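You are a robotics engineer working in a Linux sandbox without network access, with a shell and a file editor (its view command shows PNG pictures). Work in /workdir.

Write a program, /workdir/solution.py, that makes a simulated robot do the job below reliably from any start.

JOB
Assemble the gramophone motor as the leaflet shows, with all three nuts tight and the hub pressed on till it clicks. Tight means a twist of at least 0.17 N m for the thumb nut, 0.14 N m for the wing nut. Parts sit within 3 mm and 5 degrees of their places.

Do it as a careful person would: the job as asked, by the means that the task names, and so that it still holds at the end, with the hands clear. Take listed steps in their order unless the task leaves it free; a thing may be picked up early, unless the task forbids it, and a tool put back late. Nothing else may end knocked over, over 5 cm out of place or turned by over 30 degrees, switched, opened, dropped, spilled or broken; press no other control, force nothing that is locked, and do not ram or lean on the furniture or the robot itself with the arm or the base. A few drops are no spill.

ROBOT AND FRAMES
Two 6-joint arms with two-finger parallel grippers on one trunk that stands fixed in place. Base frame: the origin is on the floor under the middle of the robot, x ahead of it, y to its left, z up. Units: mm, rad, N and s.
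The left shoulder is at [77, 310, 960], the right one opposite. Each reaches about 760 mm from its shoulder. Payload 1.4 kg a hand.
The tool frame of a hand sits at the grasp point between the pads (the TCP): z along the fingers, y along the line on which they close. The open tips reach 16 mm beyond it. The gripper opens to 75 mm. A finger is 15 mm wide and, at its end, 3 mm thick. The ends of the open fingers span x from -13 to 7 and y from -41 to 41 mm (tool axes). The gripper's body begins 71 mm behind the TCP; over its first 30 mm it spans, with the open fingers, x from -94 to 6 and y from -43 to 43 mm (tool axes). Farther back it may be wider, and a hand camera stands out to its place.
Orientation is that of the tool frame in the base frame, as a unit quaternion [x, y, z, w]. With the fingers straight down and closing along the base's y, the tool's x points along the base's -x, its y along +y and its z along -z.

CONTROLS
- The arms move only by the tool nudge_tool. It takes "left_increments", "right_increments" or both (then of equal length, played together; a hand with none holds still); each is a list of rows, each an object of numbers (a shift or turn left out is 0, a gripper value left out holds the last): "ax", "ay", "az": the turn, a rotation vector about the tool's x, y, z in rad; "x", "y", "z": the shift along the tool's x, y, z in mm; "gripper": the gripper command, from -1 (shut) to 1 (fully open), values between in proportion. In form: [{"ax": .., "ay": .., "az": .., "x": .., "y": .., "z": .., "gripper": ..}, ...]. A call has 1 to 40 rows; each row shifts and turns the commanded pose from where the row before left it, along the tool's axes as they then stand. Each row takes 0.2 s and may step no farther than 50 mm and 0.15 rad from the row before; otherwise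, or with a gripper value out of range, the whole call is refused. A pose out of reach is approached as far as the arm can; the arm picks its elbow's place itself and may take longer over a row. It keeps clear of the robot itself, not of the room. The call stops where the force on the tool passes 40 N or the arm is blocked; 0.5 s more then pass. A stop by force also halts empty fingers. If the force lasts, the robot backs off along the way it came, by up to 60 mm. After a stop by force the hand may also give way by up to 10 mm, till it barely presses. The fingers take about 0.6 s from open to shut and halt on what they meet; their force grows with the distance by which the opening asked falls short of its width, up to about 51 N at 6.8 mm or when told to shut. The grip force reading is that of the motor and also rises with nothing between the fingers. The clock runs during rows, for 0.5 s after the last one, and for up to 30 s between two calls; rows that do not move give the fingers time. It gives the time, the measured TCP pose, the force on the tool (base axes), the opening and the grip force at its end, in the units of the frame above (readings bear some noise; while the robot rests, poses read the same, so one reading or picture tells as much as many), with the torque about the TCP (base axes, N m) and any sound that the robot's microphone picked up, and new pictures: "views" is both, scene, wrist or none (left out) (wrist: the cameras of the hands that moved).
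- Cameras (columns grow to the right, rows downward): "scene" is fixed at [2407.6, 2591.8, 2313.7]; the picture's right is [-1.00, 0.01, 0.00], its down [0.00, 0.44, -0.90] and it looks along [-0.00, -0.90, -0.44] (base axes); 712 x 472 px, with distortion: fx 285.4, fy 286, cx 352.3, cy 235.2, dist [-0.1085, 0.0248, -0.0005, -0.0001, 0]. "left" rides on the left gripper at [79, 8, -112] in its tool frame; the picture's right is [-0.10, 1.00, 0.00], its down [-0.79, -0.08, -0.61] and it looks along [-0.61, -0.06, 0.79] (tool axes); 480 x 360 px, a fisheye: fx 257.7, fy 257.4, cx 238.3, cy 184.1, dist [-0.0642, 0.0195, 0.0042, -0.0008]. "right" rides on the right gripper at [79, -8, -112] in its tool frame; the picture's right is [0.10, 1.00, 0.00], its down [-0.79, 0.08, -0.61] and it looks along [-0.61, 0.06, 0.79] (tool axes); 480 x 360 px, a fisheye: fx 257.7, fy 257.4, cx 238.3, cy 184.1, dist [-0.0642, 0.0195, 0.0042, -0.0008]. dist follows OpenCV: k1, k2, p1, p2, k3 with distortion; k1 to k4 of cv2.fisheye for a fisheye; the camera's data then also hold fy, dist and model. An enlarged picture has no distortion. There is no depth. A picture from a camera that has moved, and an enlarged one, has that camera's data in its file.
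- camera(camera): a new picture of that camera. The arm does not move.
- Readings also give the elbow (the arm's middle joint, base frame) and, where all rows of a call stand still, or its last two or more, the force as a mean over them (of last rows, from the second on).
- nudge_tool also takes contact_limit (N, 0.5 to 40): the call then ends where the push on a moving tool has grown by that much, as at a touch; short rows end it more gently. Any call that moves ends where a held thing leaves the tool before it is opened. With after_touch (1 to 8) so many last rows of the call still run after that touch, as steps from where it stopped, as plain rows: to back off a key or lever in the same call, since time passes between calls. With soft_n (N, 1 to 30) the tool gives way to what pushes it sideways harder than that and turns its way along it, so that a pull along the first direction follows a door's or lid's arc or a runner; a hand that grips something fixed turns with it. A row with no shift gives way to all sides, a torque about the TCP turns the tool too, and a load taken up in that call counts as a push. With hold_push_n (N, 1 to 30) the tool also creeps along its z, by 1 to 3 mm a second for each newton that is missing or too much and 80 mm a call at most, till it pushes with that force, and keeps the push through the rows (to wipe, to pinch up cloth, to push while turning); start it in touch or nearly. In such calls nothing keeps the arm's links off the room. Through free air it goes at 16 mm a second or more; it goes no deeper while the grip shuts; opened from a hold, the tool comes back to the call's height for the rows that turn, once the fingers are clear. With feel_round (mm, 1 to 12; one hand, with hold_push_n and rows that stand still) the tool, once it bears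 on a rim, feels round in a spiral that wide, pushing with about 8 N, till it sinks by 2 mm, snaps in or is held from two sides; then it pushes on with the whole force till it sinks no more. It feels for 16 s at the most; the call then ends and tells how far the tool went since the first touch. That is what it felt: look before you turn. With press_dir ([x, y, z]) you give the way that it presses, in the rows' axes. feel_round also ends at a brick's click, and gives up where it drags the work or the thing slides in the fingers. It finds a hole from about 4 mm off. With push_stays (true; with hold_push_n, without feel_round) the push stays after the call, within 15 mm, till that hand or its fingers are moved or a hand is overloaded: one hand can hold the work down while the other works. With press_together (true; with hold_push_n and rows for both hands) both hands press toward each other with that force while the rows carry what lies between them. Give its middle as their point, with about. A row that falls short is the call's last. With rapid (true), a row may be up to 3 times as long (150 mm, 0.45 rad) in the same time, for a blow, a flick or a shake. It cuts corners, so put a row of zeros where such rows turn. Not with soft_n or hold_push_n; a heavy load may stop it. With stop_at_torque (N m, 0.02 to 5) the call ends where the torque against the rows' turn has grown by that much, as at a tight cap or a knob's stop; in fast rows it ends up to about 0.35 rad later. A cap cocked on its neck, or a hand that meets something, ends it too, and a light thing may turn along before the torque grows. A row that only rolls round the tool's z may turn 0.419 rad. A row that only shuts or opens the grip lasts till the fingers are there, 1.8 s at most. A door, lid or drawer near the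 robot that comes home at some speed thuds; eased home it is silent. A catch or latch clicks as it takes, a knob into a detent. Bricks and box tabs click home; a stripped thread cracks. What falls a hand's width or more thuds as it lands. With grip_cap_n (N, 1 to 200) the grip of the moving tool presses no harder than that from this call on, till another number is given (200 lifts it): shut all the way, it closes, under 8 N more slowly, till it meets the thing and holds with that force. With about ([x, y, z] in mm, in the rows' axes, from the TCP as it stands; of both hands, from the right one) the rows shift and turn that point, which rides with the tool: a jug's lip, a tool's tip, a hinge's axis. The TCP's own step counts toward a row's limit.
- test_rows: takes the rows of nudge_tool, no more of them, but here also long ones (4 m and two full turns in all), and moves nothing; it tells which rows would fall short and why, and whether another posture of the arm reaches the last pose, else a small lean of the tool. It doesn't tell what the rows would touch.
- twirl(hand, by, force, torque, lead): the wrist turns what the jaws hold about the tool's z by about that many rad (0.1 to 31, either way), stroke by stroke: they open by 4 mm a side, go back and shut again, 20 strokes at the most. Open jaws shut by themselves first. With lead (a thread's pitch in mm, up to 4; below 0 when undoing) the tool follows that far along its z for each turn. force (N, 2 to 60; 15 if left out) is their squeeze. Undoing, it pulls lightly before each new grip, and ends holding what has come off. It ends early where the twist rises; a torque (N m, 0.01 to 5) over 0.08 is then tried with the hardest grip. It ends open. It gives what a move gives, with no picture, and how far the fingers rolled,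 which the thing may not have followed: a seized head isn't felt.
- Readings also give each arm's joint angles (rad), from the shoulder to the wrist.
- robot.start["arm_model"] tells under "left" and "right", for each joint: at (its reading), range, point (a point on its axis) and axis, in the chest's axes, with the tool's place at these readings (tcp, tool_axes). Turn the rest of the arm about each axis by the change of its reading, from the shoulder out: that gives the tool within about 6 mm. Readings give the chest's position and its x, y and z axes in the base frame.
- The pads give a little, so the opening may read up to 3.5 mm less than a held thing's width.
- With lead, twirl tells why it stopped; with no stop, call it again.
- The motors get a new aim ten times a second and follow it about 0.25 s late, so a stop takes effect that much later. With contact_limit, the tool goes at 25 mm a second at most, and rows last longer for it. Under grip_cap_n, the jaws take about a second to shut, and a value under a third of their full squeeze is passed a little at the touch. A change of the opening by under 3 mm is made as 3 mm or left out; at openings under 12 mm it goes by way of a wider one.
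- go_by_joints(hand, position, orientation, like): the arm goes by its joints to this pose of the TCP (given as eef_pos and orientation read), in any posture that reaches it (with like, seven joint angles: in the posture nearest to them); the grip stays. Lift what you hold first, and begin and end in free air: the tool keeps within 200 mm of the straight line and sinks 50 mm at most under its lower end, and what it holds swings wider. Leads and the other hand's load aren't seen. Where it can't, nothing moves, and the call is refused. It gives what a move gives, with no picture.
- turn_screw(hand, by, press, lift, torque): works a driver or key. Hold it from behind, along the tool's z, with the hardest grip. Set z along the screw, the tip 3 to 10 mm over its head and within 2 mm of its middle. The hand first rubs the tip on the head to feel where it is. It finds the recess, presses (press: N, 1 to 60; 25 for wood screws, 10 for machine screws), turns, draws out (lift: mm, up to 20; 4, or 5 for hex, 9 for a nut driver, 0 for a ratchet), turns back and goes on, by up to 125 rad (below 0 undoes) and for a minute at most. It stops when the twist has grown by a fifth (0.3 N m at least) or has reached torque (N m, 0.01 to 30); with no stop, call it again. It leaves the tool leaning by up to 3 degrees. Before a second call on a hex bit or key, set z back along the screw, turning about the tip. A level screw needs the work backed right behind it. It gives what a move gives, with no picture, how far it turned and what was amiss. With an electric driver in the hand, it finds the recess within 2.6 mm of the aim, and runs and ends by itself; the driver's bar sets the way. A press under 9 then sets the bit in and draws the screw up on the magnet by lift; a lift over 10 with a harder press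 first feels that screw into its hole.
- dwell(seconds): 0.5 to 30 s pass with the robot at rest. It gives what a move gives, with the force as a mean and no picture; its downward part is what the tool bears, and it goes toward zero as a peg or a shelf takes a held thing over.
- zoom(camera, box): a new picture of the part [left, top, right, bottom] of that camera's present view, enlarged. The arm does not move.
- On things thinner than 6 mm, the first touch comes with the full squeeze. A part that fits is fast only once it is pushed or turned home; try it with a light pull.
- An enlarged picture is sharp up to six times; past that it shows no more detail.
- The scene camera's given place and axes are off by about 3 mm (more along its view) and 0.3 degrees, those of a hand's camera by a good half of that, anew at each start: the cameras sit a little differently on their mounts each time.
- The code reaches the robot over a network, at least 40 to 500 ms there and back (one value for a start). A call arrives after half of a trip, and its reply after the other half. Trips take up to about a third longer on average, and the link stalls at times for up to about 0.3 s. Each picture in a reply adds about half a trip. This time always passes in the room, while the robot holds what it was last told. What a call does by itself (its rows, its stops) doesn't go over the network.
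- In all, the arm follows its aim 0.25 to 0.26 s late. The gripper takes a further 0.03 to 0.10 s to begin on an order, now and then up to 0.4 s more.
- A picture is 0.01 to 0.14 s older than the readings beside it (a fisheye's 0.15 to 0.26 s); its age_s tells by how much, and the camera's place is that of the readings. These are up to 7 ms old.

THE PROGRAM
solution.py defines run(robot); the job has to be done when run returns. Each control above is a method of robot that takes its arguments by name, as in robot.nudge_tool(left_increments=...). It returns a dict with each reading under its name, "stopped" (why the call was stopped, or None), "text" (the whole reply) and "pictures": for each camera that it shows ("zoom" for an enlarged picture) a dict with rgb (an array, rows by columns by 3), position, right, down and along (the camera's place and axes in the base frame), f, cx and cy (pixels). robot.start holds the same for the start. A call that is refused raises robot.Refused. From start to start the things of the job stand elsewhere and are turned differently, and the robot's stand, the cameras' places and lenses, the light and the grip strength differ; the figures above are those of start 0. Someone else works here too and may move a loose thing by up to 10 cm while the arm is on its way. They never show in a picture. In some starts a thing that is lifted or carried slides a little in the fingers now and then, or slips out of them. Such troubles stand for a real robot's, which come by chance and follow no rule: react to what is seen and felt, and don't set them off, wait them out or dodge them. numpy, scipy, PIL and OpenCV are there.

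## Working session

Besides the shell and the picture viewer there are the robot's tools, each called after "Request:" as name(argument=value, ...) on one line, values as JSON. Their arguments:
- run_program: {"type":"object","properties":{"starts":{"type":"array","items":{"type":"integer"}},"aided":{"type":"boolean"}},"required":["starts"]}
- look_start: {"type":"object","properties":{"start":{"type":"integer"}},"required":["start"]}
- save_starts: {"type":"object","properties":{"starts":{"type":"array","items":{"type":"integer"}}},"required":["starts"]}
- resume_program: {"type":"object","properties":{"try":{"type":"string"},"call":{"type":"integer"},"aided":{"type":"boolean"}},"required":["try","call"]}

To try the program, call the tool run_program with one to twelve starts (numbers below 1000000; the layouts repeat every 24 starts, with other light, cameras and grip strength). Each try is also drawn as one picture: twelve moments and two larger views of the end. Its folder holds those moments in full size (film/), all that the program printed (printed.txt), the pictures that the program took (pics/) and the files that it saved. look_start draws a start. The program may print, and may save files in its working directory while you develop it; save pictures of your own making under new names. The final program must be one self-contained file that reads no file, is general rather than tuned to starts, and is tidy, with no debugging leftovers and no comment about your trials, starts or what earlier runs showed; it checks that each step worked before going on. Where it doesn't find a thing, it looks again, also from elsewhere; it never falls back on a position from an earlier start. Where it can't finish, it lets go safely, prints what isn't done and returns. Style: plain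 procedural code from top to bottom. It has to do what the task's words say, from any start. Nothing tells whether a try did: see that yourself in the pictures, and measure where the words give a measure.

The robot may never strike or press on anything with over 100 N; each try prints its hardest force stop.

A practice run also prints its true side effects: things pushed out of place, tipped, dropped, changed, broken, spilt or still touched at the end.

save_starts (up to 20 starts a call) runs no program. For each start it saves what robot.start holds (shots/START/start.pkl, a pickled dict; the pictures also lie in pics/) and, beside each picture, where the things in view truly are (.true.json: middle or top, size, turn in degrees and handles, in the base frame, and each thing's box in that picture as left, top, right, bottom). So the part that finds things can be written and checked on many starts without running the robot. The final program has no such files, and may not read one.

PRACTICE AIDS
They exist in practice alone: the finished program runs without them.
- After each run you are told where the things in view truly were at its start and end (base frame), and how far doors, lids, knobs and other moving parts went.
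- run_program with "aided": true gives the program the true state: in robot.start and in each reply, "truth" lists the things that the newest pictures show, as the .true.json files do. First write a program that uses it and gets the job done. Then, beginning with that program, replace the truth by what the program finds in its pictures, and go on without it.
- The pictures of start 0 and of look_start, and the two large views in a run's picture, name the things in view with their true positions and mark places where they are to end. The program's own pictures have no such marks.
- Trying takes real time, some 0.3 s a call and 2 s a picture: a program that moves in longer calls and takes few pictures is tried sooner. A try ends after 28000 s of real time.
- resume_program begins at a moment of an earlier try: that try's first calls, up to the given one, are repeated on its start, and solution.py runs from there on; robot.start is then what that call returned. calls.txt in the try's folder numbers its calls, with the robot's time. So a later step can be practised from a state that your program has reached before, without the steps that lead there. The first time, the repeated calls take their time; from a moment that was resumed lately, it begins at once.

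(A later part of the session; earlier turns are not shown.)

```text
truly, at the start (base frame, mm): spring barrel middle [668.0, 251.0, 756.0], turned -97.0 degrees; second wheel middle [570.0, -220.0, 788.0], turned -90.0 degrees; turntable spindle middle [570.0, -370.0, 805.0], turned -90.0 degrees; governor middle [570.0, -300.0, 789.0], turned -90.0 degrees; speed brake middle [497.0, -360.0, 790.0], turned -90.0 degrees; pillar middle [490.0, -235.0, 791.0], turned -90.0 degrees; pillar middle [490.0, -295.0, 791.0], turned -90.0 degrees; motor bridge middle [475.0, 233.0, 771.0], turned -90.0 degrees; pawl middle [375.0, -289.0, 757.0], turned 180.0 degrees; ratchet wheel middle [552.0, 182.0, 756.0], turned 90.0 degrees; thumb nut middle [336.0, -157.0, 759.0], turned 122.0 degrees; thumb nut middle [427.0, -237.0, 759.0], turned 9.0 degrees; wing nut middle [331.0, -85.0, 760.0], turned 65.0 degrees; turntable hub middle [604.0, -1.0, 768.0], turned -159.0 degrees; bridge rest middle [475.0, 233.0, 757.0], turned -90.0 degrees; peg board middle [530.0, -295.0, 767.0], turned -90.0 degrees
truly, at the end (base frame, mm): spring barrel middle [465.0, 15.0, 786.0], turned -149.0 degrees; second wheel middle [465.0, -30.0, 798.0], turned -35.0 degrees; turntable spindle middle [465.0, -66.0, 813.0], turned -46.0 degrees; governor middle [465.0, -94.0, 799.0], turned -15.0 degrees; speed brake middle [436.0, -95.0, 798.0], turned -90.0 degrees; pillar middle [465.0, 65.0, 799.0], turned -40.0 degrees; pillar middle [465.0, -135.0, 799.0], turned -150.0 degrees; motor bridge middle [465.0, -35.0, 839.0], turned -90.0 degrees; pawl middle [469.0, -11.0, 843.0], turned -89.0 degrees; ratchet wheel middle [465.0, 15.0, 842.0], turned 23.0 degrees; thumb nut middle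 [465.0, 65.0, 845.0], turned 132.0 degrees; thumb nut middle [465.0, -135.0, 845.0], turned 35.0 degrees; wing nut middle [465.0, 15.0, 857.0], turned 119.0 degrees; turntable hub middle [465.0, -66.0, 861.0], turned 167.0 degrees; peg board middle [530.0, -295.0, 767.0], turned -90.0 degrees; bridge rest middle [475.0, 233.0, 757.0], turned -90.0 degrees
. -0.  0.] yaw 119.0 tilt 0
[554 t=1016 r=3638/3178] checkpoint wing nut
[554 t=1016 r=3639/3178] PLAN hub right cost 2.7 leans 40 40 from [140.61  33.11  16.12] to SEAT
[556 t=1025 r=3648/3187]   travel right miss [-6.3  2.9 -3.9  0.  -0.3  0.8] gap 68.2 
[557 t=1025 r=3650/3188]   ov172 identify right ['hub'] [140.61  33.11  16.12] -> True (hub merit 0.49 score 0.51 [140.5  34.2  16.9] head 63 tilt 1 TRUE [139.  34.  16.] d [-2. -0. -1.] yaw -159.0 tilt 0)
[559 t=1027 r=3656/3195]   ov173 refit right hub score 0.64/798 moved [0.7 1.3 1.7 0.3 0.  0. ] [141.2  35.5  18.6] head 61 tilt 0 TRUE [140.  34.  16.] d [-1. -2. -3.] yaw -161.0 tilt 0
[560 t=1029 r=3661/3200]     steer drop 0.0 miss [-0.8  1.5 -0.5  0.2  0.1  0.5] z 27.1 slack 3.1 Fz 0.7
[562 t=1033 r=3676/3215]   took hub True gap 46.8 grip force 50.2
[563 t=1035 r=3681/3219]   travel right miss [-5.1  3.8  2.   0.3 -0.7  0.7] gap 46.8 weight 1.9
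[564 t=1035 r=3682/3220]   ov174 held hub True score 0.56 moved [-0.3  0.4 -0.1  0.   0.2 -0. ] gap 46.8 [  4.6 -34.2 133.3] head 30 tilt 1 TRUE [  5. -34. 132.] d [ 0.  0. -1.] yaw 168.0 tilt 1
[565 t=1035 r=3684/3222]   ov175 bed_offset right score 0.48/1383 moved [-1.3 -1.   2.3 -0.2 -0.3 -0.2] 
[566 t=1038 r=3687/3225]     steer drop 0.0 miss [-1.  -1.1 -0.5  0.2  0.   0.2] z 142.1 slack -2.5 Fz -1.1
[567 t=1038 r=3689/3226]   ov176 bed_offset right score 0.49/1392 moved [-0.3  0.7  0.   0.   0.   0.1] 
[568 t=1039 r=3691/3229]     steer drop 6.0 miss [ 0.9 -0.1  4.5 -0.   0.   0.3] z 137.2 slack -1.4 Fz -1.3
[569 t=1040 r=3693/3231]     steer drop 2.2 miss [ 1.2  0.9  1.7 -0.1 -0.   0.2] z 135.6 slack -0.9 Fz -1.2
[570 t=1041 r=3695/3232]     steer drop 0.5 miss [ 0.8  0.2  0.7 -0.1  0.1  0.3] z 134.8 slack -1.1 Fz -1.0
[571 t=1042 r=3696/3234]     steer drop 0.3 miss [ 0.5  0.2 -0.2 -0.1  0.2 -0.1] z 135.0 slack -0.6 Fz -0.3
[572 t=1044 r=3704/3242]     steer drop 6.4 miss [ 0.5 -0.5  9.   0.2 -0.3 -0. ] z 126.0 slack 5.6 Fz 0.1
[572 t=1044 r=3704/3242]   touch_down True goal [ -7.28 -34.94 120.58]
[573 t=1046 r=3715/3253]   lowered, height -0.9
[577 t=1052 r=3765/3303] HEARD snap
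[577 t=1054 r=3765/3303]   pressed True [ 2.3  1.5 18.7]
[581 t=1060 r=3799/3336]   ov177 bed_offset right score 0.49/1420 moved [-0.7 -1.7  1.7 -0.3 -0.1 -0.3] 
[582 t=1060 r=3801/3337]   ov178 HEIGHT hub -1.2 score 0.59 [  0.7 -30.7 108.8] head 30 tilt 0 TRUE [  0. -31. 109.] d [-1. -0.  0.] yaw 167.0 tilt 0
[582 t=1060 r=3801/3337] checkpoint hub
The motor is assembled.

start 61: the program ran to its end; ended at 1051 s after 578 calls; force stops 0; side effects: none; picture: runs/037_start61/film.png
truly, at the start (base frame, mm): spring barrel middle [572.0, 185.0, 768.0], turned 44.0 degrees; second wheel middle [570.0, -220.0, 788.0], turned -90.0 degrees; turntable spindle middle [570.0, -370.0, 805.0], turned -90.0 degrees; governor middle [570.0, -300.0, 789.0], turned -90.0 degrees; speed brake middle [497.0, -360.0, 790.0], turned -90.0 degrees; pillar middle [490.0, -235.0, 791.0], turned -90.0 degrees; pillar middle [490.0, -295.0, 791.0], turned -90.0 degrees; motor bridge middle [475.0, 233.0, 771.0], turned -90.0 degrees; pawl middle [378.0, -245.0, 757.0], turned -55.0 degrees; ratchet wheel middle [601.0, 26.0, 756.0], turned 115.0 degrees; thumb nut middle [412.0, 253.0, 759.0], turned -28.0 degrees; thumb nut middle [431.0, -284.0, 759.0], turned -73.0 degrees; wing nut middle [353.0, 182.0, 760.0], turned 145.0 degrees; turntable hub middle [645.0, 306.0, 756.0], turned -58.0 degrees; motor bed middle [465.0, -35.0, 804.0], turned -90.0 degrees; repair board middle [475.0, -35.0, 746.0], turned -90.0 degrees
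truly, at the end (base frame, mm): spring barrel middle [465.0, 15.0, 786.0], turned -12.0 degrees; second wheel middle [465.0, -30.0, 798.0], turned -39.0 degrees; turntable spindle middle [465.0, -66.0, 813.0], turned -45.0 degrees; governor middle [465.0, -94.0, 799.0], turned -15.0 degrees; speed brake middle [437.0, -94.0, 798.0], turned -90.0 degrees; pillar middle [465.0, 65.0, 799.0], turned -37.0 degrees; pillar middle [465.0, -135.0, 799.0], turned -172.0 degrees; motor bridge middle [465.0, -36.0, 839.0], turned -90.0 degrees; pawl middle [469.0, -12.0, 843.0], turned -89.0 degrees; ratchet wheel middle [465.0, 15.0, 842.0], turned 107.0 degrees; thumb nut middle [465.0, 65.0, 845.0], turned -66.0 degrees; thumb nut middle [465.0, -135.0, 845.0], turned -65.0 degrees; wing nut middle [465.0, 15.0, 857.0], turned 121.0 degrees; turntable hub middle [465.0, -66.0, 861.0], turned -105.0 degrees; bridge rest middle [475.0, 233.0, 757.0], turned -90.0 degrees; peg board middle [530.0, -295.0, 767.0], turned -90.0 degrees
t miss [-1.2 -0.8 -1.1 -0.1 -0.1 -0. ] gap 68.0 
[550 t=1007 r=3622/3240]   ov175 identify left ['hub'] [181.1  343.27   4.21] -> True (hub merit 0.65 score 0.65 [181.4 340.8   4.4] head 8 tilt 1 TRUE [180. 341.   4.] d [-1.  0. -0.] yaw -58.0 tilt 0)
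[552 t=1010 r=3627/3244]   ov176 refit left hub score 0.64/861 moved [-0.6  0.2  0.7  0.5  0.1 -0.1] [180.9 341.    5.1] head 2 tilt 0 TRUE [180. 341.   4.] d [-1. -0. -1.] yaw -58.0 tilt 0
[553 t=1011 r=3629/3246]     steer drop 0.0 miss [-0.7  0.  -1.7  0.4 -0.   0.1] z 15.6 slack 2.9 Fz 0.2
[554 t=1012 r=3630/3248]     steer drop 0.0 miss [-0.2  0.2  1.5  0.1  0.1  0. ] z 12.3 slack 0.9 Fz 0.0
[555 t=1013 r=3631/3249]     steer drop 0.0 miss [-0.2  0.4  1.5  0.1  0.1  0. ] z 12.3 slack -0.3 Fz -0.6
[556 t=1014 r=3633/3250]     steer drop 0.0 miss [ 0.3 -0.   1.6  0.1 -0.1  0. ] z 12.2 slack -1.6 Fz -0.7
[558 t=1018 r=3641/3258]   took hub True gap 46.5 grip force 55.3
[559 t=1022 r=3650/3267]   travel left miss [ 1.6 -0.4  4.5 -0.4 -0.6 -0.2] gap 46.5 weight 1.5
[560 t=1022 r=3651/3268]   ov177 held hub True score 0.61 moved [ 0.3  0.1 -0.2 -0.1  0.2  0.1] gap 46.5 [ -1.3 -29.6 131.3] head -45 tilt 1 TRUE [ -2. -28. 130.] d [-1.  2. -1.] yaw -105.0 tilt 1
[561 t=1022 r=3653/3270]   ov178 bed_offset left score 0.59/845 moved [ 0.1 -0.4  1.  -0.1 -0.3  0.1] 
[562 t=1025 r=3657/3274]     steer drop 0.0 miss [-0.9 -1.2 -1.  -0.2  0.1 -0. ] z 140.5 slack -3.5 Fz -1.2
[563 t=1025 r=3659/3276]   ov179 bed_offset left score 0.58/841 moved [-0.1 -0.3  0.1  0.  -0.1  0. ] 
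[564 t=1026 r=3662/3278]     steer drop 6.0 miss [-0.3  0.1  2.9 -0.1  0.1  0.2] z 137.0 slack -1.0 Fz -0.8
[565 t=1027 r=3664/3280]     steer drop 3.8 miss [ 1.2 -0.6  5.6 -0.1  0.   0.2] z 131.4 slack -2.8 Fz -0.5
[566 t=1028 r=3666/3282]     steer drop 0.3 miss [ 0.   0.5 -0.7  0.1  0.   0.1] z 132.1 slack -1.8 Fz 0.6
[567 t=1030 r=3675/3291]     steer drop 5.4 miss [-0.2 -1.6  8.2 -0.1 -0.1 -0.3] z 123.9 slack 3.4 Fz -1.8
[567 t=1030 r=3675/3291]   touch_down True goal [ -4.4  -27.41 118.65]
[568 t=1032 r=3686/3303]   lowered, height -0.1
[572 t=1038 r=3740/3357] HEARD snap
[572 t=1040 r=3740/3357]   pressed True [-1.3  0.6 20.6]
[576 t=1046 r=3770/3386]   ov180 bed_offset left score 0.60/904 moved [-0.1 -0.2  1.1 -0.1 -0.5  0. ] 
[577 t=1046 r=3772/3388]   ov181 HEIGHT hub -0.9 score 0.68 [  0.4 -31.3 109.1] head -45 tilt 0 TRUE [  0. -31. 109.] d [-0.  0. -0.] yaw -105.0 tilt 0
[577 t=1046 r=3772/3388] checkpoint hub
The motor is assembled.
```

```bash
cd /workdir && ls && wc -l src/*.py && cat mk.sh && python3 tmp/sum.py 037 | head -150
```

```text
__pycache__
mk.sh
old
pics
runs
shots
solution.py
src
start0
tmp
   139 src/10_math.py
   193 src/20_solids.py
   191 src/25_things.py
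   209 src/30_vision.py
   407 src/40_arm.py
    99 src/50_survey.py
   263 src/55_finding.py
   292 src/60_grips.py
   289 src/70_handling.py
    77 src/75_fastening.py
   103 src/80_job.py
    95 src/base0.py
   194 src/devhook.py
   149 src/eng0.py
    21 src/exp1.py
    31 src/exp10.py
    13 src/exp11.py
    18 src/exp12.py
    21 src/exp13.py
    36 src/exp14.py
    32 src/exp15.py
    41 src/exp16.py
    32 src/exp17.py
    52 src/exp18.py
    26 src/exp19.py
    28 src/exp2.py
    15 src/exp20.py
    22 src/exp21.py
    18 src/exp22.py
    28 src/exp3.py
    32 src/exp4.py
    21 src/exp5.py
    58 src/exp6.py
    28 src/exp7.py
    17 src/exp8.py
    20 src/exp9.py
     1 src/first.py
     1 src/full.py
  3312 total
#!/bin/bash
# ./mk.sh            final build;  ./mk.sh expN [state.pkl]   dev build
cd /workdir
cat src/[1-8][0-9]_*.py > solution.py
if [ -n "$1" ]; then
  cat src/devhook.py >> solution.py
  if [ -n "$2" ]; then python3 -c "
import base64,zlib,sys
print('STATE=',repr(base64.b64encode(zlib.compress(open('$2','rb').read(),9)).decode()))" >> solution.py; fi
  cat src/$1.py >> solution.py
fi
python3 -m py_compile solution.py && wc -l solution.py
037_start49 c636 t1091 r3970 
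   survey@78 | barrel@114 l(35,35)S l(20,20)+ h0.4 | spindl@136 r(20,20)+ h-1.1 | second@157 r(20,20)+ h0.1 | govern@199 r(20,20)---+ h-0.4 | brake@236 r(25,25)--+ h-0.1 | Lpilla@258 r(30,30)+ h0.6 | Rpilla@292 r(0,0)-+www h-0.2 | bridge@316 l(25,25)+ h0.8 | Lthumb@370 l(10,10)+ h6.8 h0.6 | Rthumb@424 r(5,5)+ h5.9 h0.3 | pawl@453 l(-5,-5)-+ h0.5 | ratche@488 l(15,15)-+w h-0.0 | wing n@605 r(14,-4)Sx l(-3,-29)S l(45,-45)-+ h8.5 h0.4 | hub@636 l(40,40) FINDx l(39,40)+ h-0.8 |  !! The motor is assembled. 
037_start50 c597 t975 r3634 
   survey@69 | barrel@93 l(25,25)+ h-0.1 | spindl@114 r(25,25)+ h-0.2 | second@136 r(20,20)+ h0.3 | govern@158 r(20,20)+ h-0.2 | brake@181 r(25,25)+ h0.1 | Lpilla@203 r(25,25)+ h0.7 | Rpilla@226 r(5,5)+ h-1.0 | bridge@282 l(35,35)----+w h0.6 | Lthumb@343 r(20,20)+ h6.1 h-1.0 | Rthumb@399 r(5,5)+ h6.1 h0.4 | pawl@423 r(10,10)+ h-0.8 | ratche@444 l(30,30)+ h0.4 | wing n@543 r(42,-45)x l(14,39)S l(45,-45)+ h7.6 h0.5 | hub@597 r(36,35)----+ h-1.8 |  !! The motor is assembled. 
037_start51 c578 t1066 r3831 
   survey@71 | barrel@93 l(19,20)+ h0.2 | spindl@114 r(20,20)+ h0.1 | second@135 r(20,20)+ h-0.2 | govern@165 r(20,20)-+ h-0.2 | brake@187 r(25,25)+ h0.4 | Lpilla@213 r(30,30)+ h0.2 | Rpilla@233 r(0,0)+ h-0.4 | bridge@263 l(25,25)-+ h0.5 | Lthumb@318 l(15,15)+ h6.0 h0.0 | Rthumb@388 r(25,25)-+ h6.0 h0.3 | pawl@436 r(10,10)S l(20,20)-+ h-0.7 | ratche@457 l(40,40)+ h0.3 | wing n@552 l(41,-50)x l(-6,1)S l(45,-45)+ h7.7 h-0.0 | hub@578 l(31,30)+ h-1.9 |  !! The motor is assembled. 
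037_start54 c683 t1519 r4392 
   survey@74 | barrel@99 l(15,15)+ h0.4 | spindl@120 r(20,20)+ h0.6 | second@142 r(20,20)+ h0.2 | govern@172 r(15,15)-+ h0.1 | brake@214 r(25,25)--+ h0.3 | Lpilla@251 r(35,35)--+ h-0.0 | Rpilla@277 r(0,0)+www h-0.7 | bridge@303 l(15,15)+ww h0.3 | Lthumb@363 l(-1,30)x l(7,-10)x l(13,-20)x l(7,-10)+ h7.4 h-0.2 | Rthumb@418 r(10,10)+ h6.8 h-0.4 |  NONE NONE RAKE NONE NONE RAKE NONE NONE RAKE NONE NONE RAKE NONE NONE RAKE NONE NONE RAKE NONE NONE RAKE NONE NONE RAKE NONE NONE RAKE NONE NONE RAKE NONE NONE RAKE NONE NONE RAKE NONE NONE RAKE NONE NONE RAKE NONE NONE RAKE NONE NONE RAKE !! SKIPPED pawl the pawl could not be brought to its place | ratche@508 l(35,35)+ h0.2 | wing n@656 l(39,-50)x l(6,-1)S l(40,-50)x l(6,-1)Sx l(-10,14)S l(40,-50)x r(9,16)Sx l(32,1)S l(40,-50)+ h7.5 h0.4 | hub@683 l(20,20)+ h-2.5 |  !! The motor is assembled. 
037_start55 c680 t1371 r4275 
   survey@76 | barrel@106 l(24,25)-+ h0.8 | spindl@131 r(20,20)+ h0.4 | second@153 r(20,20)+ h0.4 | govern@175 r(15,15)+ h-0.2 | brake@199 r(25,25)+ h0.4 | Lpilla@224 r(30,30)+ h0.8 | Rpilla@253 r(0,0)+www h-0.1 | bridge@276 l(20,20)+ h-0.8 | Lthumb@328 l(10,10)+ h6.4 h0.6 | Rthumb@437 r(5,5) SLIP FIND r(50,-35)S FINDx r(50,-35)S r(-30,60)--+ h6.3 h0.2 |  NONE NONE RAKE NONE NONE RAKE NONE NONE RAKE NONE NONE RAKE NONE NONE RAKE NONE NONE RAKE NONE NONE RAKE NONE NONE RAKE NONE NONE RAKE NONE NONE RAKE NONE NONE RAKE NONE NONE RAKE NONE NONE RAKE NONE NONE RAKE NONE NONE RAKE NONE NONE RAKE !! SKIPPED pawl the pawl could not be brought to its place | ratche@580 l(41,40)+w h0.6 | wing n@654 r(45,-45)+ h7.8 h0.6 | hub@680 l(35,35)+ h-0.9 |  !! The motor is assembled. 
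037_start56 c683 t1032 r3996 
   survey@69 | barrel@90 l(19,20)+ h0.6 | spindl@112 r(20,20)+ h0.6 | second@134 r(20,20)+ h0.1 | govern@155 r(20,20)+ h-0.2 | brake@176 r(25,25)+ h-1.3 | Lpilla@197 r(30,30)+ h-0.1 | Rpilla@218 r(0,0)+ h-0.5 | bridge@244 l(25,25)+w h0.7 | Lthumb@348 l(50,-35)S l(-35,55)-----+ h6.3 h-0.7 | Rthumb@401 r(10,10)+ h3.2 h-0.2 | pawl@439 l(19,20)--+ h-0.8 | ratche@467 l(15,15)+w h-1.0 | wing n@603 l(46,-45)--------+ h7.4 h0.3 |  l(36,35) FINDx l(36,35) FINDx l(36,35) FINDx l(36,35) FINDx l(36,35) FINDx l(36,35) FINDx l(36,35) FINDx l(36,35) FINDx l(36,35) FINDx l(36,35) FINDx l(36,35) FINDx l(34,35) FINDx l(34,35) FINDx l(36,35) FINDx l(36,35) FINDx l(36,35) FINDx !! Stopped: the hub could not be brought to its place |  !! Not done: hub 
037_start57 c620 t1253 r3946 
   survey@80 | barrel@102 l(20,20)+ h0.5 | spindl@124 r(20,20)+ h0.3 | second@162 r(20,20)--+ h-0.1 | govern@182 r(15,15)+ h0.1 | brake@204 r(25,25)+ h0.1 | Lpilla@225 r(30,30)+ h0.3 | Rpilla@254 r(0,0)-+ h-0.7 | bridge@286 l(25,25)-+ h0.6 | Lthumb@347 l(15,15)x l(9,-20)x r(-1,35)x r(-1,30)+ h6.3 h0.1 | Rthumb@407 r(5,5)-+ h6.6 h0.2 | pawl@427 r(20,20)+ h-1.0 |  NONE FIND NONE RAKE !! SKIPPED ratchet the ratchet lies where no grip reaches it | wing n@540 l(44,-45)x r(9,16)S l(45,-45)--+ h8.2 h0.3 |  l(35,35) FINDx l(36,35) FINDx l(36,35) FINDx l(36,35) FINDx l(36,35) FINDx l(36,35) FINDx l(36,35) FINDx l(36,35) FINDx l(36,35) FINDx l(36,35) FINDx l(36,35) FINDx l(36,35) FINDx l(36,35) FINDx l(36,35) FINDx l(36,35) FINDx l(36,35) FINDx !! Stopped: the hub could not be brought to its place |  !! Not done: ratchet, hub 
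037_start61 c577 t1046 r3772 
   survey@72 | barrel@93 l(19,20)+ h0.3 | spindl@124 r(20,20)-+ h0.6 | second@144 r(20,20)+ h0.4 | govern@182 r(20,20)--+ h-0.0 | brake@212 r(25,25)-+ h0.3 | Lpilla@232 r(30,30)+ h0.6 | Rpilla@256 r(0,0)+ h-0.2 | bridge@279 l(25,25)+ h0.6 | Lthumb@345 l(15,15)--+ h6.5 h0.7 | Rthumb@399 r(10,10)+ h5.5 h-0.2 | pawl@423 r(15,15)+ h-1.1 | ratche@452 l(35,35) FINDx r(35,35)+ h0.1 |  l(-30,60)x l(-4,1)S l(45,-45)+ h7.6 h3.1 !! SKIPPED wing nut the wing nut is tight, but not seen on its seat | hub@577 l(31,30)+ h-0.9 |  !! The motor is assembled. 
037_start63 c582 t1060 r3801 
   survey@71 | barrel@108 l(35,35)S l(20,20)+ h0.6 | spindl@132 r(20,20)+ h0.7 | second@158 r(20,20)+ h1.0 | govern@181 r(15,15)+ h0.4 | brake@204 r(25,25)+ h-0.2 | Lpilla@226 r(30,30)+ h0.0 | Rpilla@246 r(0,0)+ h-0.6 | bridge@268 l(25,25)+ h0.6 | Lthumb@323 l(20,20)+ h5.4 h-0.3 | Rthumb@381 r(5,5) FINDx r(5,5)+ h5.3 h-0.5 | pawl@409 r(15,15)+ h-0.6 | ratche@433 l(15,15)+ h0.5 | wing n@554 r(5,5)Sx l(13,-14)S l(45,-45)x l(-11,14)Sx l(6,-14)Sx l(23,-10)S l(45,-45)+ h7.2 h0.0 | hub@582 r(40,40)+ h-1.2 |  !! The motor is assembled. 
037_start66 c608 t1187 r4122 
   survey@79 | barrel@100 l(19,20)+ h0.6 | spindl@122 r(25,25)+ h0.6 | second@144 r(35,35)+ h0.4 | govern@173 r(25,25)-+ h0.1 | brake@195 r(25,25)+ h0.2 | Lpilla@226 l(40,40)-+ h-0.5 | Rpilla@254 r(-10,-10)+www h0.0 | bridge@289 l(5,5)-+ h0.2 | Lthumb@351 l(10,10)-+ h6.4 h0.0 | Rthumb@408 r(15,15)+ h5.6 h-0.1 | pawl@430 l(10,10)+ h-0.8 | ratche@454 l(25,25)+ h0.1 | wing n@580 l(-40,50)x l(13,39)S l(40,-50)x r(14,21)Sx NONE NONE RAKE l(11,10)--+ h7.6 h0.3 | hub@608 l(29,30)+ h-1.0 |  !! The motor is assembled. 
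037_start68 c566 t993 r3562 
   survey@67 | barrel@98 l(25,25)-+ h0.3 | spindl@122 r(25,25)+ h0.3 | second@145 r(20,20)+ h0.6 | govern@166 r(20,20)+ h0.3 | brake@187 r(25,25)+ h-0.6 | Lpilla@214 r(25,25)-+ h0.9 | Rpilla@239 r(5,5)+ h-0.7 | bridge@265 l(35,35)+ h0.7 | Lthumb@322 l(15,15)+ h5.6 h-0.1 | Rthumb@383 r(5,5) FINDx r(10,10)+ h4.2 h-0.3 | pawl@409 NONE r(10,10)+ h-2.0 | ratche@432 l(45,45)+ h0.0 | wing n@541 r(17,-9)Sx r(21,-4)Sx r(1,-29)Sx r(12,-29)S r(45,-45)+ h7.0 h2.3 | hub@566 l(36,35)+ h-1.7 |  !! The motor is assembled. 
037_start69 c642 t1117 r3878 
   survey@69 | barrel@94 l(20,20)+ h0.8 | spindl@117 r(20,20)+ h0.5 | second@142 r(20,20)+ h0.5 | govern@168 r(15,15)+ h0.2 | brake@205 r(25,25)--+ h0.3 | Lpilla@227 r(30,30)+ h0.6 | Rpilla@250 r(0,0)+w h-0.8 | bridge@273 l(25,25)+ h0.6 | Lthumb@337 r(25,25)-+ h5.6 h-0.5 | Rthumb@396 r(5,5)+ h5.1 h-0.5 | pawl@443 r(-5,-5)S l(20,20)-+ h-0.8 | ratche@467 l(15,15)+ h-0.0 | wing n@562 r(-2,-25)S l(45,-45)-+ h5.3 h-0.0 |  l(36,35) FINDx l(39,40) FINDx l(39,40) FINDx l(39,40) FINDx l(39,40) FINDx l(39,40) FINDx l(39,40) FINDx l(39,40) FINDx l(39,40) FINDx l(39,40) FINDx l(39,40) FINDx l(39,40) FINDx l(39,40) FINDx l(39,40) FINDx l(39,40) FINDx l(39,40) FINDx !! Stopped: the hub could not be brought to its place |  !! Not done: hub 
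```

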